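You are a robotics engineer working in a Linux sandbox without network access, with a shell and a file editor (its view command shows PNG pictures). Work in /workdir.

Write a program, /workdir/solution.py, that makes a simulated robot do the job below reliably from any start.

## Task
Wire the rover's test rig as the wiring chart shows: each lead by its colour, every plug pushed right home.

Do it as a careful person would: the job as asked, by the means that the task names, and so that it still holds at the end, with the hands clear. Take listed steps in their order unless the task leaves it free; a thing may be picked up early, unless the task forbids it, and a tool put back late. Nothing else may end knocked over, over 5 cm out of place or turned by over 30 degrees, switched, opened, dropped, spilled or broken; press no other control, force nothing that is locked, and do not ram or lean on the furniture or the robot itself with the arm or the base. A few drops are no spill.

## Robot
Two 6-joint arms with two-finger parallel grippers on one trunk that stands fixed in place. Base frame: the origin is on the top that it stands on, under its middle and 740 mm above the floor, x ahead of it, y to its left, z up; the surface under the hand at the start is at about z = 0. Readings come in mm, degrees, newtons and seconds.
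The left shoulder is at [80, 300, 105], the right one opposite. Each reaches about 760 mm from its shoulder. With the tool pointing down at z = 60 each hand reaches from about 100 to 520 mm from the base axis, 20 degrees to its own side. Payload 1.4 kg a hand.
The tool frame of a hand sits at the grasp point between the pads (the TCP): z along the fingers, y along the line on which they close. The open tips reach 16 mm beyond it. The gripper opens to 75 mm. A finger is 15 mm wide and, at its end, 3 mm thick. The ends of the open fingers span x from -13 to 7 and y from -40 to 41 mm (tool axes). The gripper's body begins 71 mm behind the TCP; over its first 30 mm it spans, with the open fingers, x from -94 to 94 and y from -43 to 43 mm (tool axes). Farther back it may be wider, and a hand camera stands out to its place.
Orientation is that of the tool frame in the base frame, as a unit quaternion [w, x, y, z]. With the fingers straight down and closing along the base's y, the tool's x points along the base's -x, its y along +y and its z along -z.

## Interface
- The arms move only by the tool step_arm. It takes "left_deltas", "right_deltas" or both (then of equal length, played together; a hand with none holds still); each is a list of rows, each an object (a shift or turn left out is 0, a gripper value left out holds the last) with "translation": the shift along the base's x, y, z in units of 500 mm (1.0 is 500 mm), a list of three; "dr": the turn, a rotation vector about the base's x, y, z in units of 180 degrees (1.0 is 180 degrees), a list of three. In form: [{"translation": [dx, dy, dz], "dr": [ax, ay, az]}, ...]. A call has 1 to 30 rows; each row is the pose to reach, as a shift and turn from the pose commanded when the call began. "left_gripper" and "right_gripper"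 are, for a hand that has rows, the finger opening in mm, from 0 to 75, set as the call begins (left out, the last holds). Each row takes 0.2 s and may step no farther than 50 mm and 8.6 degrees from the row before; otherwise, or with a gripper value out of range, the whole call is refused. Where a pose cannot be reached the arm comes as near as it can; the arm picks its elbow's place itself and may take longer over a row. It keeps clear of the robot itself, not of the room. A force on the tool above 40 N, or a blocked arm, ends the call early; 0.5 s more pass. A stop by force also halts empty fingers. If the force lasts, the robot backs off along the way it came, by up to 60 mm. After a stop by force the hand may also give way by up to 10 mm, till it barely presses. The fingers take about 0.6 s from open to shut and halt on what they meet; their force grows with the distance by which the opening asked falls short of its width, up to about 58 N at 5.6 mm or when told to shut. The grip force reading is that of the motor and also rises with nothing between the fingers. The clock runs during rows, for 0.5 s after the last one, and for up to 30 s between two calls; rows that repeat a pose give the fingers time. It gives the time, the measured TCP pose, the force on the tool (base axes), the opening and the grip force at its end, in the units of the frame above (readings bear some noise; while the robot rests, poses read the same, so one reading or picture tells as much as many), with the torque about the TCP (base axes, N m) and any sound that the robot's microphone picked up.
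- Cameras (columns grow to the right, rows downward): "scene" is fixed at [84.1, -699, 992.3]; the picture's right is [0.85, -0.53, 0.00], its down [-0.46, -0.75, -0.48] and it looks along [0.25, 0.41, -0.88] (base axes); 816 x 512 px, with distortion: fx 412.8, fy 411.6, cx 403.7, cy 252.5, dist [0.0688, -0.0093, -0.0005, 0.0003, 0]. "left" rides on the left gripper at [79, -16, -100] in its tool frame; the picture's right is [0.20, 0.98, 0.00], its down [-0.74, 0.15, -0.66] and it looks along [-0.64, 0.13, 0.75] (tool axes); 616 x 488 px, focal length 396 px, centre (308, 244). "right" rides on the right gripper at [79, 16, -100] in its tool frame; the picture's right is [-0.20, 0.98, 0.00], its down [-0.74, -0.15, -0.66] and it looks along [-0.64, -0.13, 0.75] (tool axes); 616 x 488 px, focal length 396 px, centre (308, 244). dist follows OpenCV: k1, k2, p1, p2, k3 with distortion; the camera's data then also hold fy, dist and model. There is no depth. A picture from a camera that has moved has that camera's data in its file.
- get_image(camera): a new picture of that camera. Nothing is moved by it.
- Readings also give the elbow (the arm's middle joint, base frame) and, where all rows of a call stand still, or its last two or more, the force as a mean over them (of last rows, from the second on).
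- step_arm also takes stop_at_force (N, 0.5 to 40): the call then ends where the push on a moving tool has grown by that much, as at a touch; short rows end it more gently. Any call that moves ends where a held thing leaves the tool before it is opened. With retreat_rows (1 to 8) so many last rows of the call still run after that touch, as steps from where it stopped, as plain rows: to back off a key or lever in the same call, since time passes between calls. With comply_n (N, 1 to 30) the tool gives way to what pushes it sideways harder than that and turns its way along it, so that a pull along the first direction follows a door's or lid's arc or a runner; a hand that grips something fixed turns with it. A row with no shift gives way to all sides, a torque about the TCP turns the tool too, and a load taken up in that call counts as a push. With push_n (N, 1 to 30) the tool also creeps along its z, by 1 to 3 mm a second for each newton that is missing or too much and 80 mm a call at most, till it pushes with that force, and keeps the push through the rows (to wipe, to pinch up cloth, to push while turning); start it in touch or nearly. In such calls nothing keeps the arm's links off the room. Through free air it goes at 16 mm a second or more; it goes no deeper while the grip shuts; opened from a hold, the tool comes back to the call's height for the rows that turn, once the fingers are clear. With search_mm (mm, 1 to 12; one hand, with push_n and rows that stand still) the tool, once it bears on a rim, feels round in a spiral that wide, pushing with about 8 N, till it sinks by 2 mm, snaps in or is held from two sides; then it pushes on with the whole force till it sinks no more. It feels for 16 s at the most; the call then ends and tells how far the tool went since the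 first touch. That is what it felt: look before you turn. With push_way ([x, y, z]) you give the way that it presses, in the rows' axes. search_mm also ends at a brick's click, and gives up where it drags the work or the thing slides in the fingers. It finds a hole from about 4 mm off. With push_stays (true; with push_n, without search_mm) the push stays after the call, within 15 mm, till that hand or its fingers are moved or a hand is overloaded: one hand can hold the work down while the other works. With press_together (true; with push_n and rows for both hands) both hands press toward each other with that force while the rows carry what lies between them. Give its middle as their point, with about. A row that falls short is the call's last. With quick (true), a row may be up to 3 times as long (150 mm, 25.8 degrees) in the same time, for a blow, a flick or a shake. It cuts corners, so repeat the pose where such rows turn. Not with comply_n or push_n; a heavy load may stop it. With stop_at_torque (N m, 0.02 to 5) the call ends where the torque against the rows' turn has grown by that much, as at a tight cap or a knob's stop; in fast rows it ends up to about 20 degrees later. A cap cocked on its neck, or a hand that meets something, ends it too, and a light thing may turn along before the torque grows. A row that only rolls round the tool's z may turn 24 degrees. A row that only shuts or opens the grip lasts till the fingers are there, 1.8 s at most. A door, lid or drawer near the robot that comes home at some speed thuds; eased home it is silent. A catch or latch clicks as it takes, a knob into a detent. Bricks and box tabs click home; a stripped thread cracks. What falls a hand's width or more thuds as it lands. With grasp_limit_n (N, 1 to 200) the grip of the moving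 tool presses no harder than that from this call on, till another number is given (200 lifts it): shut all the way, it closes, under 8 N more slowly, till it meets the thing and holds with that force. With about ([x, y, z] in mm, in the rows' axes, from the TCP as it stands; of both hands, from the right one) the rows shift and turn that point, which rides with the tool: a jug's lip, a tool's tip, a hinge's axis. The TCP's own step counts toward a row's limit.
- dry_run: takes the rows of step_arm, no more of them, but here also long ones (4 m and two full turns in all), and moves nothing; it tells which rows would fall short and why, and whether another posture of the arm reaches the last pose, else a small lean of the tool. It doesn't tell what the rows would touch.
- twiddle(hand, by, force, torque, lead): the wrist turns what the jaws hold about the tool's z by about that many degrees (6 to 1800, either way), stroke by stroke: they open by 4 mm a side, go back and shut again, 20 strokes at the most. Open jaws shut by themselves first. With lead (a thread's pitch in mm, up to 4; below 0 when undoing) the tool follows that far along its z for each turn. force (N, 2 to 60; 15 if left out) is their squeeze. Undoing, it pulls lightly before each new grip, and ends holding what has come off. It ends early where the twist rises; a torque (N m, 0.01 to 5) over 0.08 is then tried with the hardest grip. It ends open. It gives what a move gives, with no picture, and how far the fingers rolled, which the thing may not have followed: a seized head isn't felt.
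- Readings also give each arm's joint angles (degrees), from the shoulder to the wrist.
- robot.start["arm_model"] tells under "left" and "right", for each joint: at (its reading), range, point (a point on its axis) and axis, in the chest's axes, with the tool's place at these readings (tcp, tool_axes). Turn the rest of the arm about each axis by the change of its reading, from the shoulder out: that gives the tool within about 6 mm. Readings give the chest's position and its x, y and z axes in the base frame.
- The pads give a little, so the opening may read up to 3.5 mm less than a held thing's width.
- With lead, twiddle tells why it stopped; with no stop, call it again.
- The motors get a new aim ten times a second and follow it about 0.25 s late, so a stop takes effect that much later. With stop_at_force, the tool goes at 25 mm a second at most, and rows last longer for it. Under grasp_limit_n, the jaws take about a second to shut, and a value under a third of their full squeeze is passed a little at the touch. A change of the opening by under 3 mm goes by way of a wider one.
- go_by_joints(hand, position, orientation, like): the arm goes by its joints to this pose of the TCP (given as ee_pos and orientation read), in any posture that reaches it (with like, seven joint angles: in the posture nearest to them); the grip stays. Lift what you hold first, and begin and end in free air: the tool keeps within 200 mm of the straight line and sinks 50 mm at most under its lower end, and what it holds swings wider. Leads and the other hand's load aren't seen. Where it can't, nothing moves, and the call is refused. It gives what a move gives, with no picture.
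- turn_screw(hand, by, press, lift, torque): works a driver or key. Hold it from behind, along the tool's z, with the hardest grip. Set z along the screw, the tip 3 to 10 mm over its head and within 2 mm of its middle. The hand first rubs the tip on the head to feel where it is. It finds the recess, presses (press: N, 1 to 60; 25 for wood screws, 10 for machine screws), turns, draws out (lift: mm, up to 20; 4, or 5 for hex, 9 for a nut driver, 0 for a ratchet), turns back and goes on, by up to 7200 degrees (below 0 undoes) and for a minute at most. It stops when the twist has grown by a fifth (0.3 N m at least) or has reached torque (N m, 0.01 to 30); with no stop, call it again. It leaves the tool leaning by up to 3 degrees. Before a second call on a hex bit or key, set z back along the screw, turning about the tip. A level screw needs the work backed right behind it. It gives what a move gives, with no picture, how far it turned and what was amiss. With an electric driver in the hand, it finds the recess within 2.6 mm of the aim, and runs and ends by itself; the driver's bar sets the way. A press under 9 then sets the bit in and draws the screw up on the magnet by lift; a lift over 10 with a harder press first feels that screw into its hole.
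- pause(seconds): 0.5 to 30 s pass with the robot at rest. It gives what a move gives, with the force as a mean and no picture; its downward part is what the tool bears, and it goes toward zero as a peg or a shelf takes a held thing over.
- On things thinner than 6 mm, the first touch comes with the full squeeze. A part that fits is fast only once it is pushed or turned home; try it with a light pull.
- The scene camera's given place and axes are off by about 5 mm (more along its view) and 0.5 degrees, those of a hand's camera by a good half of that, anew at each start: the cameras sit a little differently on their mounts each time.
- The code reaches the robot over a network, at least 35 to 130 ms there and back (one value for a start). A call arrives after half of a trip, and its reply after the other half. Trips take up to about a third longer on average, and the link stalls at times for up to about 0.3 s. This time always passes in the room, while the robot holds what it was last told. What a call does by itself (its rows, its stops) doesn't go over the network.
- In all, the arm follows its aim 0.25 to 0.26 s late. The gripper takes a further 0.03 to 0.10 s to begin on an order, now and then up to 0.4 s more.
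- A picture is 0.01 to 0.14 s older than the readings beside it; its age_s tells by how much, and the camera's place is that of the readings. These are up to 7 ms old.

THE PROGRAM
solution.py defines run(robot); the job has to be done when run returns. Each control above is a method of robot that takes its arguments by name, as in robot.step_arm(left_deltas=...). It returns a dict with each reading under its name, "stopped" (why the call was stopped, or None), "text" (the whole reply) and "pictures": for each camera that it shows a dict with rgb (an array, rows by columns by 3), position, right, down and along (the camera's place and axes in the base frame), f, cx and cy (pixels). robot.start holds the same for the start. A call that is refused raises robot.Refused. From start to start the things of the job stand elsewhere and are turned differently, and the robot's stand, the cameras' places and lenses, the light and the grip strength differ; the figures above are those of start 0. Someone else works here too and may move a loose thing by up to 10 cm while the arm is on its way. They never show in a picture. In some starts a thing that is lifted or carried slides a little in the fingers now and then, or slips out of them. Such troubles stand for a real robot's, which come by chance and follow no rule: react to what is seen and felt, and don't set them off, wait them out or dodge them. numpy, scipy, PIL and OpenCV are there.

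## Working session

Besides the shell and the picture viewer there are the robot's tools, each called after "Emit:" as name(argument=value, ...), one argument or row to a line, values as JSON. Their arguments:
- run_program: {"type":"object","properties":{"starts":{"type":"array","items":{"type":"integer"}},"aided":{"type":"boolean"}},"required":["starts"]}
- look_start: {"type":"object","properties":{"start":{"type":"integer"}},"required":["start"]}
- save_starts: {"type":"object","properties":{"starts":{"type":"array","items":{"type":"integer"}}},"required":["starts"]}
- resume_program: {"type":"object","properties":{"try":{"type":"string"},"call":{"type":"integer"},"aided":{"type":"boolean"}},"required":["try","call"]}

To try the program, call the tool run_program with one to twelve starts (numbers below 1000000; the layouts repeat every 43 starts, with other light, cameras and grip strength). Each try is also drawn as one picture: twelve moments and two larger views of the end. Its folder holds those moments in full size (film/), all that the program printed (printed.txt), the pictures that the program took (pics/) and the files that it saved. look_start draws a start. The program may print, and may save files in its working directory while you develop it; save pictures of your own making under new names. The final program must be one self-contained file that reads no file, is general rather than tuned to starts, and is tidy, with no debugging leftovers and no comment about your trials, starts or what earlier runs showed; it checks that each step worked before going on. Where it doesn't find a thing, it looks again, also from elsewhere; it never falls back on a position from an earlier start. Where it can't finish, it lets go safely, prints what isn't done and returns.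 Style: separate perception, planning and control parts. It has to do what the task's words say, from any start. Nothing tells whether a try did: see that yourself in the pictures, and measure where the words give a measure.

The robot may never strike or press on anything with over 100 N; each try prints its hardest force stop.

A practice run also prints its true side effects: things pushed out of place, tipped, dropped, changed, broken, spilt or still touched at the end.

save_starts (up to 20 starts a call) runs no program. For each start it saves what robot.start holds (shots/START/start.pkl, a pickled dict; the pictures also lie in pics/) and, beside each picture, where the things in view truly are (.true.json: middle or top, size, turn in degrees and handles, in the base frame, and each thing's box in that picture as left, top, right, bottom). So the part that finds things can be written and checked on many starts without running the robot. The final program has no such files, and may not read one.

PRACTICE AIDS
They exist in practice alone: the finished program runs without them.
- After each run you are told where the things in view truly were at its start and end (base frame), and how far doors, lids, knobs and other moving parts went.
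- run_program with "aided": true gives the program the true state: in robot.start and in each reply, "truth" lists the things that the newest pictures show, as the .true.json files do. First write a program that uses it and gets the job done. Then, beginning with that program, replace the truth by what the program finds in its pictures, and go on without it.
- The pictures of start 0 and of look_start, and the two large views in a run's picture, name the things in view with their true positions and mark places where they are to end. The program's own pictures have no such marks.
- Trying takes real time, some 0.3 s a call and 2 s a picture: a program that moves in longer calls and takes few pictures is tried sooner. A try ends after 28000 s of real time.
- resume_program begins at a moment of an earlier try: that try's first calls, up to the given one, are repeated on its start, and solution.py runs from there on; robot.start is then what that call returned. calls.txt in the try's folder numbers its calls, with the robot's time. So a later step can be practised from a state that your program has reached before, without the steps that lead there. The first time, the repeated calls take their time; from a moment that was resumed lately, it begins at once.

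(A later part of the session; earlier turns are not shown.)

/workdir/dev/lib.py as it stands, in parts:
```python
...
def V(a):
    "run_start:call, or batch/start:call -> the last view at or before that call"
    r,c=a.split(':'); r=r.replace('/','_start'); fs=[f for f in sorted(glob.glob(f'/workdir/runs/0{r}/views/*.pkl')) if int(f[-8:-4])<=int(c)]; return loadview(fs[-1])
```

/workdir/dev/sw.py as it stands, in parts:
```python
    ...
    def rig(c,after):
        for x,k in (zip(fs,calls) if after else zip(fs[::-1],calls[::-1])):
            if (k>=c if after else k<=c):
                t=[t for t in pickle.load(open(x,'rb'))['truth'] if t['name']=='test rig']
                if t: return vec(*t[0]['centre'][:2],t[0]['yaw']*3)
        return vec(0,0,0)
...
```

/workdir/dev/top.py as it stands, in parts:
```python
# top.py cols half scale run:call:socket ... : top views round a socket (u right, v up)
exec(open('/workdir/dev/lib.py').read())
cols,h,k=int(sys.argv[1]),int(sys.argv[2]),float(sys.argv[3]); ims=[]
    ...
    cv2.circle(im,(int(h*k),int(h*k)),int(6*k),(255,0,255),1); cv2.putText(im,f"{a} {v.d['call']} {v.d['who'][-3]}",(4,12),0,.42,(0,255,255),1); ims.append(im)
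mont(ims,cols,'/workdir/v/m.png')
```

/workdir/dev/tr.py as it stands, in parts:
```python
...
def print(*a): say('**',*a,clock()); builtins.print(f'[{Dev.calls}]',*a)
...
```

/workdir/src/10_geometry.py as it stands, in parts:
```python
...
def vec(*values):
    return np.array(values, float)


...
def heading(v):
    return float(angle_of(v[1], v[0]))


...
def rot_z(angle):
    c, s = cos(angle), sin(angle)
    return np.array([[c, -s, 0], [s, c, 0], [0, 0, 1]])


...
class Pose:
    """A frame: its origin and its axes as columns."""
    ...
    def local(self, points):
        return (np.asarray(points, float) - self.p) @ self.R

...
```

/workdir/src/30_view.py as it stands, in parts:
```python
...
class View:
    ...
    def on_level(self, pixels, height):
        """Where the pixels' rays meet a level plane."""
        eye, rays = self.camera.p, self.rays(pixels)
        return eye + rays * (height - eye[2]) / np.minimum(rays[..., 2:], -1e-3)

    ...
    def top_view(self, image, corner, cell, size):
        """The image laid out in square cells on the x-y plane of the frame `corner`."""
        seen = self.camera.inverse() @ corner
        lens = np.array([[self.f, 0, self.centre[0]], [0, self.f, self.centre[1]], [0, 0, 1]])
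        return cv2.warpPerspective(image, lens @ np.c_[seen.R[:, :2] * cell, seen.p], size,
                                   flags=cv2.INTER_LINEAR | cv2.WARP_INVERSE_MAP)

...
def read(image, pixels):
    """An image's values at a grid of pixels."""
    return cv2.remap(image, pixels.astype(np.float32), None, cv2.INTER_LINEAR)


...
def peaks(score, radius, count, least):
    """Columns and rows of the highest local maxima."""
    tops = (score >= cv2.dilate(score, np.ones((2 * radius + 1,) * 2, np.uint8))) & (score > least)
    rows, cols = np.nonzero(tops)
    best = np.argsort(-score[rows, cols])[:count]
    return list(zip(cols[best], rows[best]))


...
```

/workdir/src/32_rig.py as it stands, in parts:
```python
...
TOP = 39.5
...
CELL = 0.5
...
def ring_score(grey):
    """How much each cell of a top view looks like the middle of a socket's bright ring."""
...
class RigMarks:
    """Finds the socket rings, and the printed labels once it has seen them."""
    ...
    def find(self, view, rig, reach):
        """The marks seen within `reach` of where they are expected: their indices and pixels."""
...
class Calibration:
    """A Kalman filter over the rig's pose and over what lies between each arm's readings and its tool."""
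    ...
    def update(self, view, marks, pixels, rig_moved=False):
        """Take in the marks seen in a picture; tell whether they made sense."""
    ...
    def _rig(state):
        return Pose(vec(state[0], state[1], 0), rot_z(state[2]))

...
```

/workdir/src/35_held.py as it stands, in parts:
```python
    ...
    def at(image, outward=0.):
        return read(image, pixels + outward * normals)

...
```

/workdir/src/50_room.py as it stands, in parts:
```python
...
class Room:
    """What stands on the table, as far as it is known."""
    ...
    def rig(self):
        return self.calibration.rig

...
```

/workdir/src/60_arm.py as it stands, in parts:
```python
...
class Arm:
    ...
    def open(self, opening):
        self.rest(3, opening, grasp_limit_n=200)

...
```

```bash
cd /workdir && cat > /tmp/r1.py <<'EOF'
exec(open('/workdir/dev/lib.py').read())
for c in (12,30,18,24):
    v=V(f'44/1:{c}'); cal=Calibration(); cal.state=v.d['state'].copy(); room=Room(cal); M=RigMarks()
    T=[t for t in v.d['truth'] if t['name']=='test rig'][0]; print(c,'guess',room.rig.p,heading(room.rig.R[:,0]),'true',vec(*T['centre'][:2],0)+rot_z(T['yaw'])@[0,-60,0],T['yaw'], 'mount',v.mount.p)
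    marks,px=M.find(v,room.rig,150); print(marks,room.rig.local(v.on_level(px,TOP)).round(0) if len(px) else None)
    if len(marks)>=6: print(cal.update(v,marks,px),cal.rig.p,heading(cal.rig.R[:,0]))
    if c==12:
        reach=150; rig=Calibration._rig(v.d['state']); corner = vec(-165 - reach, -32 - reach, TOP); size = int((330 + 2 * reach) / CELL), int((127 + 2 * reach) / CELL)
        grey, clear = (v.top_view(image, Pose(rig.at(corner), rig.R), CELL, size) for image in (v.grey, v.clear)); sc=ring_score(grey)*(clear>.99)
        im=cv2.cvtColor(np.clip(grey,0,255).astype('u1'),8)
        for cell in peaks(sc,8,40,-0.3): cv2.circle(im,tuple(map(int,cell)),10,(0,0,255),1); cv2.putText(im,'%.2f'%sc[int(cell[1]),int(cell[0])],tuple(map(int,np.add(cell,10))),0,.4,(0,255,255),1)
        cv2.imwrite('/workdir/v/m.png',im)
EOF
OMP_NUM_THREADS=1 python3 /tmp/r1.py; for r in runs/044_start*; do echo -n "${r#*start}: "; grep -E "sits (True|False)|grip [0-9]" $r/log.txt | awk '/sits/{printf "%s/%s ", $7,$9} /grip/{printf "SLIP "}'; echo; done
```

```text
12 guess [268.45 202.8    0.  ] -90.0 true [279.94 190.54   0.  ] -108.0 mount [  78.72  -16.69 -100.88]
[4 3 0 2 1 9] [[ 79. -18.  40.]
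 [ 44.  -9.  40.]
 [-58.  18.  40.]
 [ 10.   0.  40.]
 [-24.   9.  40.]
 [156.  41.  40.]]
True [295.73 196.61   0.  ] -106.03638470235084
30 guess [209.54 230.27   0.  ] -90.0 true [279.94 190.54   0.  ] -108.0 mount [  78.72  -16.69 -100.88]
[3 7 2 0 8 1] [[ 67.  50.  40.]
 [ 52. 127.  40.]
 [ 33.  58.  40.]
 [-34.  74.  40.]
 [113. 113.  40.]
 [ -1.  66.  40.]]
True [296.67 198.42   0.  ] -105.44214216800287
18 guess [333.95 276.03   0.  ] -90.0 true [279.94 190.54   0.  ] -108.0 mount [  78.72  -16.69 -100.88]
[2 0 4] [[ 54.  36.  40.]
 [ -7.  50.  40.]
 [118.  20.  40.]]
24 guess [230.34  97.     0.  ] -90.0 true [279.94 190.54   0.  ] -108.0 mount [  78.72  -16.69 -100.88]
[9 7 3 8 4] [[ 36.  71.  40.]
 [-84. 104.  40.]
 [-73.  25.  40.]
 [-24.  88.  40.]
 [-39.  16.  40.]]
1: 
12: 15.7/8.3 17.5/8.5 9.7/11.1 12.4/9.9 16.5/8.0 13.7/7.6 16.9/7.2 SLIP 17.5/7.0 17.8/5.9 12.5/6.2 
13: 10.5/8.6 20.3/9.3 17.3/9.2 SLIP SLIP 16.2/12.9 14.7/11.3 13.3/3.0 18.1/8.7 15.7/7.6 11.3/8.4 15.7/7.6 12.6/8.3 
15: 14.8/9.9 12.9/8.2 17.5/4.4 15.7/5.8 13.5/13.3 15.6/10.8 SLIP 16.6/7.9 13.1/9.1 12.4/7.3 17.4/5.6 
16: 10.2/9.0 13.2/10.1 7.7/10.4 7.4/8.0 SLIP 13.9/11.6 12.5/11.7 SLIP 16.0/7.8 12.2/9.0 16.9/10.2 13.5/8.4 
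17: 19.1/7.9 15.5/7.1 18.9/10.3 14.0/9.6 SLIP 19.3/11.6 15.3/12.6 16.1/6.9 17.1/5.8 14.5/13.0 18.9/6.9 
19: 11.5/8.5 13.8/8.6 11.9/11.0 SLIP 18.3/5.7 18.1/10.4 12.8/11.7 SLIP 8.9/3.8 13.5/8.3 16.9/7.9 16.0/10.0 11.8/9.4 SLIP 21.2/11.6 5.7/10.8 23.0/7.3 
22: 15.0/8.0 14.9/3.9 18.6/11.1 12.1/8.5 14.8/9.3 11.6/9.4 13.7/8.9 14.7/2.8 17.2/5.2 15.3/6.4 SLIP SLIP 
26: 17.7/7.3 17.2/6.2 20.0/13.6 12.9/7.7 16.1/12.8 18.6/12.1 17.7/7.7 11.4/2.4 14.7/5.1 10.3/11.8 7.2/7.1 
3: 11.8/9.3 14.2/8.3 16.5/12.9 17.2/11.6 SLIP 15.7/10.7 14.4/6.3 14.1/3.7 14.7/9.2 14.2/10.4 14.6/6.8 16.3/8.5 13.9/8.0 
37: SLIP 11.4/7.9 13.0/10.7 19.4/8.5 SLIP 15.2/9.1 13.8/11.9 SLIP 12.5/10.4 SLIP 13.2/9.6 
6: 12.6/12.3 17.6/7.0 14.3/9.7 11.8/10.2 SLIP SLIP 14.9/13.8 22.5/8.3 16.9/5.4 16.0/3.3 8.4/7.6 19.8/3.3 
```

View /workdir/v/m.png

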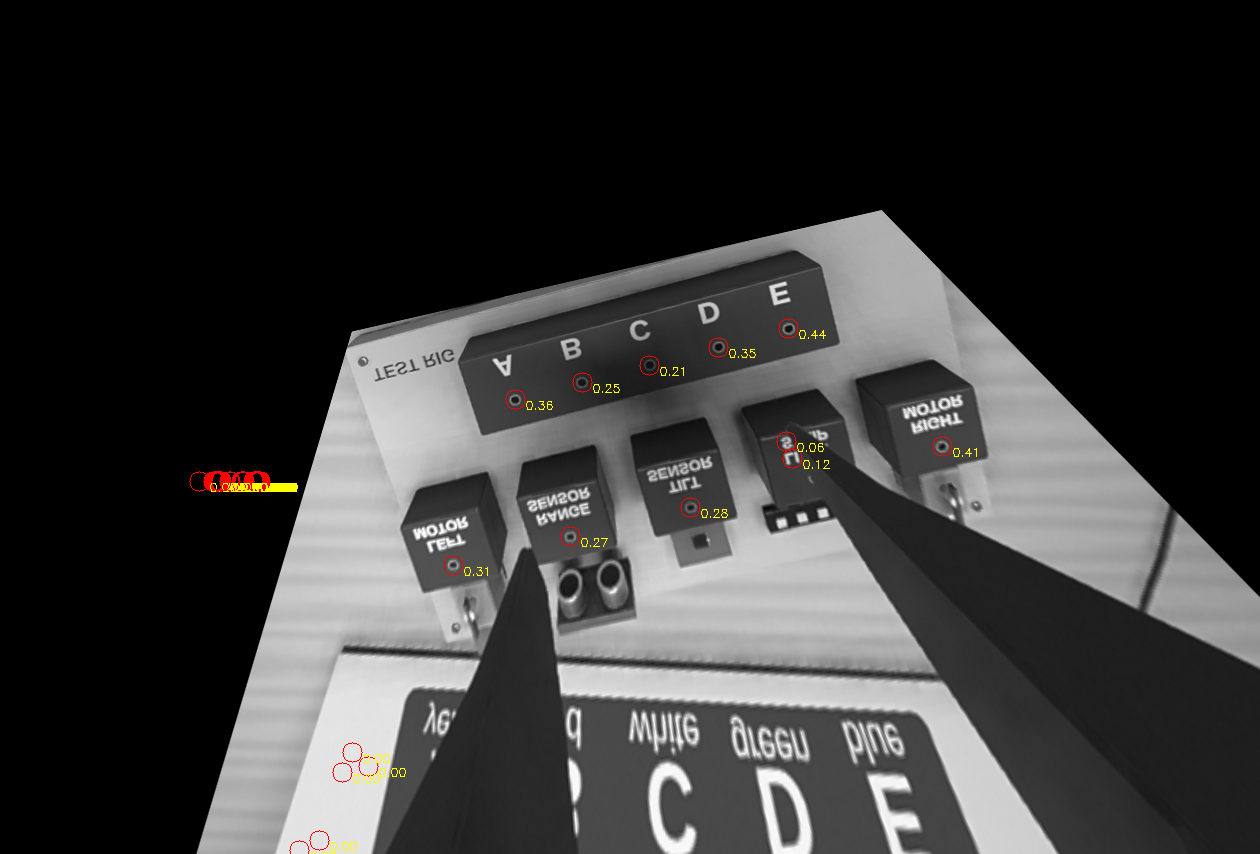

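```bash
cd /workdir; ls; ls src dev; wc -l src/*; cat src/00* src/10* src/20* src/30*
```

```text
__pycache__
dev
dv.sh
lay.py
lg.sh
m.py
mk.sh
mont.py
old
pics
runs
shots
solution.py
src
start0
v
z.py
dev:
arm0.py
b1.py
b2.py
b3.py
base.py
body.pkl
c1.py
c2.py
cal1.pkl
cal1.py
cal2.py
cap.py
db.py
dp.py
e1.py
e10.py
e11.py
e12.py
e13.py
e14.py
e15.py
e16.py
e17.py
e18.py
e19.py
e2.py
e20.py
e21.py
e22.py
e3.py
e4.py
e5.py
e6.py
e7.py
e8.py
e9.py
ed.py
ev.py
f1.py
f2.py
f3.py
f4.py
f5.py
g1.py
g2.py
g3.py
g4.py
g5.py
g6.py
g7.py
h1.py
h2.py
h3.py
hooks.py
k1.py
kin.py
kp.py
lib.py
lint.py
ly.py
m1.py
mkres.py
p1.py
p2.py
p3.py
pl.py
rect.py
res.py
resdata.py
rigmv.py
rigs.pkl
rigs.py
s1.py
s2.py
side.py
smoke.py
sw.py
t1.py
t2.pkl
t2.py
t3.py
t4.py
t5.py
t6.py
t7.py
t8.py
top.py
tr.py
u1.py
u2.py
u3.py
u4.py
u5.py
u6.py
u7.py
u8.py
vis0.py
vo.py
vs.py
vw.py
vz.py
w1.py
w2.py
w3.py
w4.py
x0.py
x1.py
zs.py

src:
10_geometry.py
20_kinematics.py
30_view.py
32_rig.py
34_plugs.py
35_held.py
36_chart.py
50_room.py
52_planner.py
60_arm.py
70_scout.py
72_hands.py
74_insert.py
80_job.py
   130 src/10_geometry.py
    74 src/20_kinematics.py
   109 src/30_view.py
   186 src/32_rig.py
   156 src/34_plugs.py
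   123 src/35_held.py
    57 src/36_chart.py
   135 src/50_room.py
   302 src/52_planner.py
   199 src/60_arm.py
   205 src/70_scout.py
   219 src/72_hands.py
   217 src/74_insert.py
   255 src/80_job.py
  2367 total
"""Wire the rover's test rig as its chart shows.

The arm nearest the rig picks a plug up where it lies, swivels it in a light grip against
the rig's edge until it points along the fingers, aims it with the hand camera and pushes it
home. The other arm only brings leads within reach. The soft arms are calibrated on the
rig's sockets and labels as the work goes on.

Lengths are in mm, angles in degrees, forces in N.
"""
from contextlib import suppress
from dataclasses import dataclass
from itertools import product

import cv2
import numpy as np
from scipy.optimize import least_squares
from scipy.spatial.transform import Rotation

# ======================================================================================
# Geometry
# ======================================================================================

UP = np.array([0., 0., 1.])
ORIGIN = np.zeros(3)
FINGERS_DOWN = np.diag([-1., 1., -1.])


def vec(*values):
    return np.array(values, float)


def norm(v):
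    return float(np.linalg.norm(v))


def unit(v):
    return np.asarray(v, float) / max(norm(v), 1e-9)


def units(vectors):
    return vectors / np.linalg.norm(vectors, axis=-1, keepdims=True)


def sin(angle):
    return np.sin(np.radians(angle))


def cos(angle):
    return np.cos(np.radians(angle))


def angle_of(y, x):
    return np.degrees(np.arctan2(y, x))


def wrap(angle):
    return (angle + 180) % 360 - 180


def heading(v):
    return float(angle_of(v[1], v[0]))


def level(yaw):
    """The level unit vector with this heading."""
    return vec(cos(yaw), sin(yaw), 0)


def rot_x(angle):
    c, s = cos(angle), sin(angle)
    return np.array([[1, 0, 0], [0, c, -s], [0, s, c]])


def rot_y(angle):
    c, s = cos(angle), sin(angle)
    return np.array([[c, 0, s], [0, 1, 0], [-s, 0, c]])


def rot_z(angle):
    c, s = cos(angle), sin(angle)
    return np.array([[c, -s, 0], [s, c, 0], [0, 0, 1]])


def rot(turn):
    """The matrix of a rotation vector."""
    return cv2.Rodrigues(np.radians(np.asarray(turn, float)))[0]


def turn_of(matrix):
    """The rotation vector of a matrix."""
    return Rotation.from_matrix(matrix).as_rotvec(degrees=True)


def hand_axes(yaw, tilt):
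    """Tool axes with the camera facing along yaw and the fingers tilted ahead from straight down."""
    return rot_z(yaw) @ rot_y(-tilt) @ FINGERS_DOWN


@dataclass
class Pose:
    """A frame: its origin and its axes as columns."""
    p: np.ndarray
    R: np.ndarray

    @classmethod
    def placing(cls, point, place, axes):
        """The pose with these axes that has its own `point` at `place`."""
        return cls(np.asarray(place, float) - axes @ point, axes)

    def __matmul__(self, other):
        return Pose(self.at(other.p), self.R @ other.R)

    def at(self, points):
        return np.asarray(points, float) @ self.R.T + self.p

    def local(self, points):
        return (np.asarray(points, float) - self.p) @ self.R

    def inverse(self):
        return Pose(self.local(ORIGIN), self.R.T)

    def shifted(self, shift):
        return Pose(self.p + shift, self.R)

    def towards(self, other, share, about=ORIGIN):
        """A pose on the way to another, on which the point `about` goes straight."""
        axes = rot(turn_of(other.R @ self.R.T) * share) @ self.R
        return Pose.placing(about, self.at(about) * (1 - share) + other.at(about) * share, axes)


# ======================================================================================
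# The robot's build
# ======================================================================================

SIDES = ("left", "right")
MIRROR = {"left": -1, "right": 1}
FOOT = {"left": vec(60, 300, 0), "right": vec(60, -300, 0)}
SHOULDER = vec(20, 0, 105)
UPPER_ARM = vec(0, 0, 264)
FOREARM = vec(245, 0, 60)
WRIST_DROP = 74
WRIST_TO_TCP = vec(44, 0, 166.3)
JOINT_MIN = vec(-148, -88, 2, -88, 2, -118)
JOINT_MAX = vec(173, 118, 175, 88, 178, 118)
STIFFNESS = vec(80, 80, 80, 10, 10, 10)          # N m per radian
FINGER_APEX = vec(5, 1.2, 15.3)                  # as the camera sees it; y from the pad's face
FINGER_HULL = np.array([[6, 0, 16], [6, 3, 16], [-8, 0, 16], [-8, 3, 16], [6, 8, -16], [6, 23, -50],
                        [6, 0, -72], [6, 24, -72], [-60, 0, -40], [-60, 18, -40]], float)


def skeleton(side, q):
    """Shoulder, elbow, forearm's end and wrist, and the tool's pose, at these joint angles."""
    m = MIRROR[side]
    turret = rot_z(m * q[0])
    shoulder = FOOT[side] + turret @ SHOULDER
    elbow = shoulder + turret @ rot_y(q[1]) @ UPPER_ARM
    knuckle = elbow + turret @ rot_y(q[1] + q[2] - 90) @ FOREARM
    hang = turret @ rot_y(q[1] + q[2] + q[3] - 180)
    wrist = knuckle - WRIST_DROP * hang[:, 2]
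    axes = hang @ rot_x(m * (90 - q[4])) @ rot_z(-m * q[5]) @ FINGERS_DOWN
    return np.array([shoulder, elbow, knuckle, wrist]), Pose(wrist + axes @ WRIST_TO_TCP, axes)


def forward(side, q):
    return skeleton(side, q)[1]


def inverse(side, pose):
    """The elbow-up joint angles for a tool pose, whatever their limits; None if it is too far."""
    m = MIRROR[side]
    wrist = pose.at(-WRIST_TO_TCP) - FOOT[side]
    azimuth = heading(wrist)
    axes = rot_z(-azimuth) @ pose.R
    lean = np.degrees(np.arcsin(np.clip(axes[1, 2], -1, 1)))
    pitch = angle_of(-axes[0, 2], -axes[2, 2])
    roll = heading((rot_x(-lean) @ rot_y(-pitch) @ axes @ FINGERS_DOWN)[:, 0])
    out = norm(wrist[:2]) + WRIST_DROP * sin(pitch) - SHOULDER[0]
    up = wrist[2] + WRIST_DROP * cos(pitch) - SHOULDER[2]
    span, upper, fore = np.hypot(out, up), norm(UPPER_ARM), norm(FOREARM)
    if not 20 < span < upper + fore:
        return None
    line = angle_of(out, up)
    shoulder = line - np.degrees(np.arccos((upper ** 2 + span ** 2 - fore ** 2) / (2 * upper * span)))
    slope = line + np.degrees(np.arccos((fore ** 2 + span ** 2 - upper ** 2) / (2 * fore * span)))
    elbow = slope - angle_of(FOREARM[0], FOREARM[2]) + 90 - shoulder
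    return vec(m * azimuth, shoulder, elbow, pitch - shoulder - elbow + 180, 90 - m * lean, -m * roll)


def jacobian(side, q, point):
    """How a point of the tool moves with each joint, in mm per degree."""
    here = forward(side, q).at(point)
    return np.array([(forward(side, q + step).at(point) - here) / 0.01 for step in np.eye(6) * 0.01]).T


def tool_reading(reply, side):
    w, x, y, z = reply[side + "_orientation"]
    return Pose(vec(*reply[side + "_ee_pos"]), Rotation.from_quat([x, y, z, w]).as_matrix())


def camera_reading(picture):
    axes = np.array([picture["right"], picture["down"], picture["along"]], float).T
    return Pose(vec(*picture["position"]), Rotation.from_matrix(axes).as_matrix())


# ======================================================================================
# Perception: pictures
# ======================================================================================

class View:
    """A hand camera's picture, with the tool's pose and the camera's place on the tool."""

    def __init__(self, picture, side, joints, mount, opening):
        self.rgb = picture["rgb"].astype(np.float32)
        self.grey = self.rgb.mean(axis=2)
        self.smooth = cv2.GaussianBlur(self.rgb, (0, 0), 0.7)
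        self.light = np.log(self.smooth + 6)
        self.f = picture["f"]
        self.centre = vec(picture["cx"], picture["cy"]) - 0.5
        self.side, self.joints, self.mount, self.opening = side, joints, mount, opening
        self.tool = forward(side, joints)
        self.clear = self._beside_hand()
        self.maps = {}

    @property
    def camera(self):
        return self.tool @ self.mount

    def project(self, points, camera=None):
        seen = (camera or self.camera).local(points)
        return seen[..., :2] / np.maximum(seen[..., 2:], 1) * self.f + self.centre

    def rays(self, pixels, camera=None):
        flat = (np.asarray(pixels, float) - self.centre) / self.f
        return np.concatenate([flat, np.ones_like(flat[..., :1])], axis=-1) @ (camera or self.camera).R.T

    def on_level(self, pixels, height):
        """Where the pixels' rays meet a level plane."""
        eye, rays = self.camera.p, self.rays(pixels)
        return eye + rays * (height - eye[2]) / np.minimum(rays[..., 2:], -1e-3)

    def sample(self, image, points, camera=None):
        """The image's values at a grid of points; zero outside the picture."""
        return read(image, np.clip(self.project(points, camera), -9, 9999))

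    def top_view(self, image, corner, cell, size):
        """The image laid out in square cells on the x-y plane of the frame `corner`."""
        seen = self.camera.inverse() @ corner
        lens = np.array([[self.f, 0, self.centre[0]], [0, self.f, self.centre[1]], [0, 0, 1]])
        return cv2.warpPerspective(image, lens @ np.c_[seen.R[:, :2] * cell, seen.p], size,
                                   flags=cv2.INTER_LINEAR | cv2.WARP_INVERSE_MAP)

    def _beside_hand(self):
        """One where the picture shows the room, zero where it shows the gripper."""
        mask = np.ones(self.grey.shape, np.float32)
        parts = [(FINGER_HULL + vec(0, self.opening / 2, 0)) * vec(1, way, 1) for way in (-1, 1)]
        fingers = [part[rows] for part in parts for rows in ([0, 1, 2, 3, 4, 8], [0, 4, 5, 6, 7, 8, 9])]
        palm = np.array([[8, y, z] for y in (-70, 70) for z in (-63, -95)], float)
        for part in fingers + [palm]:
            outline = np.clip(self.project(part, self.mount), -2000, 2000).astype(np.int32)
            cv2.fillConvexPoly(mask, cv2.convexHull(outline), 0)
        return mask


def read(image, pixels):
    """An image's values at a grid of pixels."""
    return cv2.remap(image, pixels.astype(np.float32), None, cv2.INTER_LINEAR)


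def grid(first, second, height=0.):
    """Level points in rows of `second` and columns of `first`."""
    a, b = np.meshgrid(first, second)
    return np.stack([a, b, np.full_like(a, height, dtype=float)], axis=-1)


def peaks(score, radius, count, least):
    """Columns and rows of the highest local maxima."""
    tops = (score >= cv2.dilate(score, np.ones((2 * radius + 1,) * 2, np.uint8))) & (score > least)
    rows, cols = np.nonzero(tops)
    best = np.argsort(-score[rows, cols])[:count]
    return list(zip(cols[best], rows[best]))


def fine_peak(score, col, row):
    """A peak's column and row to a fraction of a cell."""
    def vertex(three):
        if len(three) < 3:
            return 0
        return np.clip(0.5 * (three[0] - three[2]) / (three[0] - 2 * three[1] + three[2] - 1e-9), -1, 1)
    return vec(col + vertex(score[row, max(col - 1, 0):col + 2]), row + vertex(score[max(row - 1, 0):row + 2, col]))


def measure_mount(view):
    """The camera's true place on the tool, from the open fingers' tips; None if they do not stand out."""
    across, along = np.arange(-12, 12, 0.2), np.arange(14, -14, -0.2)
    tips, pixels = [], []
    for way in (-1, 1):
        tip = (FINGER_APEX + vec(0, view.opening / 2, 0)) * vec(1, way, 1)
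        points = tip + grid(across, along)[..., [2, 0, 1]]
        patch = view.sample(view.rgb.max(axis=2), points, view.mount)
        finger = patch < (np.median(patch) + np.percentile(patch[-20:], 10)) / 2
        _, parts = cv2.connectedComponents(finger.astype(np.uint8))
        finger = parts == np.argmax(np.bincount(parts[-1][finger[-1]], minlength=1))
        widths = finger.sum(axis=1) * 0.2
        top = len(widths) - int(np.argmax(widths[::-1] < 1))
        if not (10 < top < len(widths) - 21 and 1.2 < widths[top + 5] < 4.5 and 2.2 < widths[top + 20] < 7):
            return None
        tips.append(tip)
        pixels.append(view.project(points[top, int(np.nonzero(finger[top + 5])[0].mean())], view.mount))
    fit = least_squares(lambda shift: np.r_[
        (view.project(tips, view.mount.shifted(shift)) - pixels).ravel(), shift / 6], ORIGIN)
    return view.mount.shifted(fit.x) if fit.cost < 6 else None

cat: 'src/00*': No such file or directory
```

```bash
cd /workdir; cat src/32* src/34* 
```

```text
# ======================================================================================
# Perception: the rig
# ======================================================================================
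# The rig's frame lies on the table under the hub's middle socket: x along the hub from A
# to E, y from the hub to the devices.

TOP = 39.5
PLATE_TOP = 15.5
PLATE_HALF, PLATE_FRONT, PLATE_BACK = 170, -41, 160
HUB_HALF, HUB_FRONT, HUB_BACK = 95, -28, 15
SOCKETS = np.array([[(i - 2) * pitch, row, TOP] for pitch, row in ((36, 0), (66, 82)) for i in range(5)])
SOCKET_NAMES = ("A", "B", "C", "D", "E", "LEFT MOTOR", "RANGE SENSOR", "TILT SENSOR", "LIGHT STRIP", "RIGHT MOTOR")
LABELS = np.array([s + vec(0, -17, 0) for s in SOCKETS[:5]]
                  + [s + vec(half, -17, 0) for s in SOCKETS[5:] for half in (-9, 9)])
MARKS = np.vstack([SOCKETS, LABELS])
RING_RADIUS = 2.55
CELL = 0.5
LABEL_GRID = grid(np.arange(-9, 9.1, CELL), np.arange(-8, 8.1, CELL))


def ring_score(grey):
    """How much each cell of a top view looks like the middle of a socket's bright ring."""
    def mean(image, weights):
        return cv2.filter2D(image, -1, (weights / weights.sum()).astype(np.float32))
    cells = grid(*[np.arange(-7, 7.1, CELL)] * 2)
    radius, angle = np.linalg.norm(cells, axis=2), angle_of(cells[..., 1], cells[..., 0])
    light = np.log(grey + 12)
    contrasts = []
    for middle in range(0, 360, 45):
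        sector = np.clip(1 - np.abs(wrap(angle - middle)) / 45, 0, 1)
        contrasts.append(mean(light, sector * np.exp(-((radius - RING_RADIUS) / 0.5) ** 2))
                         - mean(light, sector * np.exp(-((radius - 4.6) / 0.7) ** 2)))
    around = 1. * ((radius > 4.3) & (radius < 6.5))
    clutter = np.sqrt(np.maximum(mean(light ** 2, around) - mean(light, around) ** 2, 0))
    return np.sort(contrasts, axis=0)[:4].mean(axis=0) - 2 * clutter


def ring_middle(view, rig, spot):
    """A ring's middle in the rig's frame, refined from a spot near it."""
    cells = grid(*[np.arange(-30, 31) * 0.2] * 2)
    radius = np.linalg.norm(cells, axis=2)[8:-8, 8:-8]
    ring = np.exp(-((radius - RING_RADIUS) / 0.55) ** 2) - 0.5 * np.exp(-((radius - 3.8) / 0.55) ** 2)
    light = np.log(view.sample(view.grey, rig.at(spot + cells)) + 12)
    match = cv2.matchTemplate(light, (ring - ring.mean()).astype(np.float32), cv2.TM_CCORR)
    return spot + np.r_[(fine_peak(match, *cv2.minMaxLoc(match)[3]) - 8) * 0.2, 0]


def consensus(candidates, tolerance):
    """The largest set of (mark, spot) candidates that one shift, turn and slight scaling explains."""
    if len(candidates) < 3:
        return []
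    index = np.array([mark for mark, _ in candidates])
    model = MARKS[index, 0] + 1j * MARKS[index, 1]
    seen = np.array([complex(*spot[:2]) for _, spot in candidates])
    a, b = np.nonzero(np.triu(np.abs(model[:, None] - model) > 30))
    factor = (seen[b] - seen[a]) / (model[b] - model[a])
    sound = (np.abs(np.abs(factor) - 1) < 0.15) & (np.abs(np.angle(factor, deg=True)) < 50)
    if not sound.any():
        return []
    miss = np.abs(seen[a[sound], None] + factor[sound, None] * (model - model[a[sound], None]) - seen)
    best = miss[np.argmax(np.clip(1 - (miss / tolerance) ** 2, 0, 1).sum(axis=1))]
    return list({index[i]: candidates[i] for i in np.argsort(-best) if best[i] < tolerance}.values())


class RigMarks:
    """Finds the socket rings, and the printed labels once it has seen them."""

    def __init__(self):
        self.labels = {}

    def learn(self, view, rig):
        """Keep each label's look from the sharpest picture that shows it whole."""
        for i, middle in enumerate(LABELS):
            points = rig.at(middle + LABEL_GRID)
            if view.sample(view.clear, points).min() < 1:
                continue
            area = abs(cv2.contourArea(view.project(points[[0, 0, -1, -1], [0, -1, -1, 0]]).astype(np.float32)))
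            if area > self.labels.get(i, (0, None))[0]:
                self.labels[i] = area, view.sample(view.grey, points)

    def find(self, view, rig, reach):
        """The marks seen within `reach` of where they are expected: their indices and pixels."""
        corner = vec(-165 - reach, -32 - reach, TOP)
        size = int((330 + 2 * reach) / CELL), int((127 + 2 * reach) / CELL)
        grey, clear = (view.top_view(image, Pose(rig.at(corner), rig.R), CELL, size)
                       for image in (view.grey, view.clear))
        rings = [corner + vec(*cell, 0) * CELL for cell in peaks(ring_score(grey) * (clear > 0.99), 8, 20, 0.05)]
        candidates = [(i, spot) for i, socket in enumerate(SOCKETS) for spot in rings if norm(spot - socket) < reach]
        half = np.array(LABEL_GRID.shape[1::-1]) // 2
        for i, (_, label) in self.labels.items():
            middle = np.round((LABELS[i] - corner)[:2] / CELL).astype(int)
            low = middle - half - int(reach / CELL)
            high = middle + half + int(reach / CELL) + 1
            match = cv2.matchTemplate(grey[low[1]:high[1], low[0]:high[0]], label, cv2.TM_CCOEFF_NORMED)
            for col, row in peaks(match, 8, 1 if reach < 20 else 4, 0.8 if reach < 20 else 0.6):
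                spot = corner + np.r_[(fine_peak(match, col, row) + low + half) * CELL, 0]
                if view.sample(view.clear, rig.at(spot + LABEL_GRID)).mean() > 0.97:
                    candidates.append((len(SOCKETS) + i, spot))
        if reach < 20:
            found = consensus(candidates, 2) or [(i, spot) for i, spot in candidates if i >= len(SOCKETS)]
        else:
            found = consensus(candidates, 5)
        spots = [ring_middle(view, rig, spot) if i < len(SOCKETS) else spot for i, spot in found]
        return np.array([i for i, _ in found], int), view.project(rig.at(np.reshape(spots, (-1, 3))))


class Calibration:
    """A Kalman filter over the rig's pose and over what lies between each arm's readings and its tool."""

    OFFSET, SLACK, FOOT_SHIFT, FOOT_TURN, TOOL_SHIFT, TOOL_TURN = (
        slice(0, 6), slice(6, 12), slice(12, 15), slice(15, 18), slice(18, 21), slice(21, 24))
    ARM_SPREAD = np.r_[2, 1.5, 2, 2.5, 2.5, 3, [0.22] * 6, [5] * 3, [0.7] * 3, [2.5] * 3, [0.4] * 3]
    RIG_SPREAD = vec(150, 150, 30)
    ARM = {"left": np.arange(3, 27), "right": np.arange(27, 51)}
    PIXEL_NOISE = 0.3

    def __init__(self):
        self.state = np.zeros(51)
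        self.covariance = np.diag(np.r_[self.RIG_SPREAD, self.ARM_SPREAD, self.ARM_SPREAD] ** 2)
        self.last_joints = {side: np.zeros(6) for side in SIDES}

    @property
    def rig(self):
        return self._rig(self.state)

    def guess_rig(self, pose):
        self.state[:3] = pose.p[0], pose.p[1], heading(pose.R[:, 0])

    def tool(self, side, joints, state=None):
        """The tool's true pose at these joint readings."""
        foot, offset, tool = self._errors(side, self.state if state is None else state)
        return foot @ forward(side, joints + offset) @ tool

    def joints(self, side, pose):
        """The joint readings at which the tool truly has this pose, or None."""
        foot, offset, tool = self._errors(side, self.state)
        q = inverse(side, foot.inverse() @ pose @ tool.inverse())
        return None if q is None else q - offset

    def update(self, view, marks, pixels, rig_moved=False):
        """Take in the marks seen in a picture; tell whether they made sense."""
        used = np.r_[0, 1, 2, self.ARM[view.side]]
        state, covariance = self._aged(view, rig_moved)

        def predict(x):
            camera = self.tool(view.side, view.joints, x) @ view.mount
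            return view.project(self._rig(x).at(MARKS[marks]), camera).ravel()

        x, noise = state.copy(), np.full(2 * len(marks), self.PIXEL_NOISE)
        for step in range(5):
            expected = predict(x)
            miss = pixels.ravel() - expected
            if step > 1:
                noise = self.PIXEL_NOISE * np.maximum(1, np.linalg.norm(miss.reshape(-1, 2), axis=1) / 0.6).repeat(2)
            slope = np.zeros((len(miss), len(x)))
            slope[:, used] = np.array([(predict(x + 0.01 * np.eye(len(x))[i]) - expected) / 0.01 for i in used]).T
            gain = covariance @ slope.T @ np.linalg.inv(slope @ covariance @ slope.T + np.diag(noise ** 2))
            x = state + gain @ (miss + slope @ (x - state))
        change = (x - state)[used]
        surprise = change @ np.linalg.solve(covariance[np.ix_(used, used)], change)
        if np.median(np.abs(pixels.ravel() - predict(x))) > 1 or surprise > 150:
            return False
        self.state, self.covariance = x, covariance - gain @ slope @ covariance
        self.last_joints[view.side] = view.joints
        return True

    def _aged(self, view, rig_moved):
        """The estimate before a picture: the joints' slack is drawn anew as they move, and the rig may creep."""
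        slack = self.ARM[view.side][self.SLACK]
        kept = np.ones(len(self.state))
        kept[slack] = 0.9 * np.exp(-np.abs(view.joints - self.last_joints[view.side]) / 2)
        fresh = np.zeros(len(self.state))
        fresh[slack] = (1 - kept[slack] ** 2) * self.ARM_SPREAD[self.SLACK] ** 2
        fresh[:3] = (self.RIG_SPREAD if rig_moved else vec(0.3, 0.3, 0.1)) ** 2
        return self.state * kept, self.covariance * np.outer(kept, kept) + np.diag(fresh)

    @staticmethod
    def _rig(state):
        return Pose(vec(state[0], state[1], 0), rot_z(state[2]))

    def _errors(self, side, state):
        x = state[self.ARM[side]]
        foot = Pose.placing(FOOT[side], FOOT[side] + x[self.FOOT_SHIFT], rot(x[self.FOOT_TURN]))
        return foot, x[self.OFFSET] + x[self.SLACK], Pose(x[self.TOOL_SHIFT], rot(x[self.TOOL_TURN]))


# ======================================================================================
# Perception: loose plugs
# ======================================================================================
# Places on a plug are told by their distance behind the body's front face.

COLOURS = ("red", "green", "blue", "yellow", "white")
PIN_LENGTH, PIN_RADIUS, BODY_RADIUS = 14, 1.75, 6
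GRIP_SPOT = 16
# Stretches of a plug's outline: place, radius, and angle round from where the pin shows.
STRETCHES = [[(s, r, way * 90) for s, r in stretch] for way in (-1, 1) for stretch in (
    ((2, 6), (9, 6), (16, 6), (23, 6)), ((30.5, 3.3), (34, 2.8), (39, 1.65), (44, 1.65)))]
OUTLINE = np.vstack(STRETCHES + [[(0.3, 6, angle) for angle in (-50, -32, 32, 50)]])
# The blend of logarithms of red, green and blue in which a colour stands out by about one.
BLENDS = {"red": (2.5, -2.5, 0), "green": (-3, 3, 0), "blue": (-2, 0, 2), "yellow": (0.5, 2, -2.5), "white": (0, 0, 4)}


@dataclass(eq=False)
class Plug:
    """Where a plug is to be gripped, and the way its pin points."""
    colour: str
    middle: np.ndarray
    axis: np.ndarray
    score: float = 0.

    def point(self, behind):
        return self.middle + np.multiply.outer(GRIP_SPOT - np.asarray(behind, float), self.axis)

    @property
    def tip(self):
        return self.point(-PIN_LENGTH)

    @property
    def yaw(self):
        return heading(self.axis)

    @property
    def dip(self):
        return float(np.degrees(np.arcsin(np.clip(-self.axis[2], -1, 1))))


def plug_axis(yaw, dip):
    return np.stack([cos(yaw) * cos(dip), sin(yaw) * cos(dip), -sin(dip)], axis=-1)


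def resting_height(dip):
    """How high the grip spot is of a plug that rests on its body or on its pin."""
    on_body = BODY_RADIUS * cos(dip) + np.maximum(GRIP_SPOT * sin(dip), (GRIP_SPOT - 25) * sin(dip))
    return np.maximum(on_body, PIN_RADIUS + (GRIP_SPOT + PIN_LENGTH - PIN_RADIUS) * sin(dip))


def ramp(values, low, high):
    return np.clip((values - low) / (high - low), 0, 1)


def surroundings(view):
    """The picture with small things and the gripper painted over."""
    small, clear = (cv2.resize(image, None, fx=0.25, fy=0.25, interpolation=cv2.INTER_AREA)
                    for image in (view.rgb, view.clear))
    hidden = cv2.dilate((clear < 1).astype(np.uint8), np.ones((3, 3)))
    filled = cv2.inpaint(small.astype(np.uint8), hidden, 3, cv2.INPAINT_TELEA)
    return cv2.resize(cv2.medianBlur(filled, 19), view.grey.shape[::-1]).astype(np.float32)


def colour_map(view, colour):
    """How surely each pixel shows this colour. White is a narrow thing, of no other colour, that is bright in blue."""
    if not view.maps:
        red, green, blue = view.light.transpose(2, 0, 1)
        ground_red, _, ground_blue = np.log(surroundings(view) + 6).transpose(2, 0, 1)
        shade = np.clip(ground_red - ground_blue - 0.55, 0, 0.45)
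        warm, cool = red - 0.3 * shade - green, blue + 0.7 * shade - green
        maps = [ramp(warm, 0.42, 0.8), ramp(-np.maximum(warm, cool), 0.02, 0.22),
                ramp(cool - warm, 0, 0.3) * ramp(cool, 0, 0.12),
                ramp(-cool, 0.8, 1.2) * ramp(warm, -0.15, 0) * ramp(warm, 0.65, 0.5)]
        plain = (1 - np.max(maps, axis=0)) * view.clear
        ground = cv2.morphologyEx(np.where(plain > 0.5, blue, blue.max()), cv2.MORPH_OPEN,
                                  cv2.getStructuringElement(cv2.MORPH_ELLIPSE, (45, 45)))
        maps.append(ramp(blue - ground, 0.05, 0.2) * plain)
        view.maps = {name: (share * view.clear).astype(np.float32) for name, share in zip(COLOURS, maps)}
    return view.maps[colour]


def shows(view, plug):
    return view.sample(view.clear, plug.point([[-3, 4, 12, 20, 28, 36]])).min() > 0.5


def outline_contrast(view, colour, middles, axes, gap):
    """For each of many placings of a plug, how plainly each stretch of its outline shows, from 0 to 1."""
    behind, radius, angle = OUTLINE.T[:, :, None]
    axes, sight = axes[:, None], units(middles - view.camera.p)[:, None]
    aside = units(np.cross(sight, axes))
    ahead, squash = np.cross(aside, sight), np.abs((sight * axes).sum(axis=2, keepdims=True))
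    edges = middles[:, None] + (GRIP_SPOT - behind) * axes + radius * (sin(angle) * aside + cos(angle) * squash * ahead)
    outward = np.where(np.abs(angle) == 90, sin(angle) * aside, ahead) * gap
    blend = view.light @ np.float32(BLENDS[colour])
    steps = view.sample(blend, edges - outward) - view.sample(blend, edges + outward)
    shown = np.tanh(np.maximum(steps, 0)) * view.sample(view.clear, edges + outward)
    coloured = view.sample(colour_map(view, colour), edges - outward * np.minimum(radius, 2.5) / gap)
    return shown.reshape(len(middles), -1, 4).mean(axis=2) * ramp(coloured.mean(axis=1, keepdims=True), 0.2, 0.8)


def likeness(contrasts):
    """A plug shows all round its outline."""
    return np.sqrt(contrasts.mean(axis=1) * np.sort(contrasts, axis=1)[:, :2].mean(axis=1)) * (
        0.6 + 0.4 * ramp(contrasts[:, -1], 0, 0.5))


def fit_plug(views, plug, tethered):
    """Fit a plug that rests on the table to its pictures; the last picture is trusted to be placed right."""
    eye, chance = views[-1].camera.p, np.random.default_rng(0)
    frame = np.array([level(plug.yaw), level(plug.yaw + 90), unit(plug.middle - eye)])
    usual_dip, dip_doubt = (15, 30) if tethered else (0, 3)
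    mean, spread = np.zeros(8), np.diag(vec(3, 2, 6, 6, 12 if tethered else 1, 2, 2, 2) ** 2)
    for gap in (2.5, 2, 1.6, 1.3, 1, 0.8, 0.8, 0.8, 0.8, 0.8):
        tries = chance.multivariate_normal(mean, spread, 500)
        middles, dips = plug.middle + tries[:, :3] @ frame, plug.dip + tries[:, 4]
        axes = plug_axis(plug.yaw + tries[:, 3], dips)
        doubts = np.c_[(middles[:, 2] - resting_height(dips)) / 8, (dips - usual_dip) / dip_doubt, tries[:, 5:] / 3]
        scores = sum(outline_contrast(view, plug.colour, middles + tries[:, 5:] * (view is not views[-1]), axes, gap)
                     .mean(axis=1) for view in views) - 0.01 * (doubts ** 2).sum(axis=1)
        best = tries[np.argsort(-scores)[:50]]
        mean, spread = best.mean(axis=0), 1.3 * np.cov(best.T)
    middle, axis = plug.middle + mean[:3] @ frame, plug_axis(plug.yaw + mean[3], plug.dip + mean[4])
    score = likeness(outline_contrast(views[-1], plug.colour, middle[None], axis[None], 1))[0]
    return Plug(plug.colour, middle, axis, float(score))


def find_plugs(view, colour, is_open, tethered):
    """The loose plugs of a colour in a picture, best first; `is_open` tells where one can lie."""
    blob = cv2.morphologyEx((colour_map(view, colour) > 0.5).astype(np.uint8), cv2.MORPH_CLOSE, np.ones((9, 9)))
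    thickness = cv2.distanceTransform(blob, cv2.DIST_L2, 5)
    pixels = np.argwhere(thickness > 2)[:, ::-1]
    spots = view.on_level(pixels, BODY_RADIUS)
    distances = np.linalg.norm(spots - view.camera.p, axis=1)
    kept = (distances < 480) & (np.abs(thickness[thickness > 2] * distances / view.f - 7) < 4) & is_open(spots)
    pixels = pixels[kept][np.unique(np.round(spots[kept] / 2.2), axis=0, return_index=True)[1]]
    if not len(pixels):
        return []
    rough = []
    for yaw, dip in product(range(0, 360, 12), (0, 22, 42) if tethered else (0,)):
        middles, axis = view.on_level(pixels, resting_height(dip)), plug_axis(yaw, dip)
        sideways = np.abs(units(middles - view.camera.p) @ axis) < 0.86
        scores = likeness(outline_contrast(view, colour, middles, axis[None], 2.5)) * sideways
        rough += [Plug(colour, middles[i], axis, scores[i]) for i in np.nonzero(scores > 0.3)[0]]
    found = distinct((fit_plug([view], plug, tethered) for plug in distinct(rough, 90)[:8]), 180)
    return [plug for plug in found if plug.score > (0.6 if colour == "white" else 0.4)]


def distinct(plugs, turn):
    """The best of each cluster of plugs that lie together and within a turn of each other, best first."""
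    kept = []
    for plug in sorted(plugs, key=lambda plug: -plug.score):
        if all(norm((plug.middle - other.middle)[:2]) > 14 or abs(wrap(plug.yaw - other.yaw)) > turn for other in kept):
            kept.append(plug)
    return kept
```

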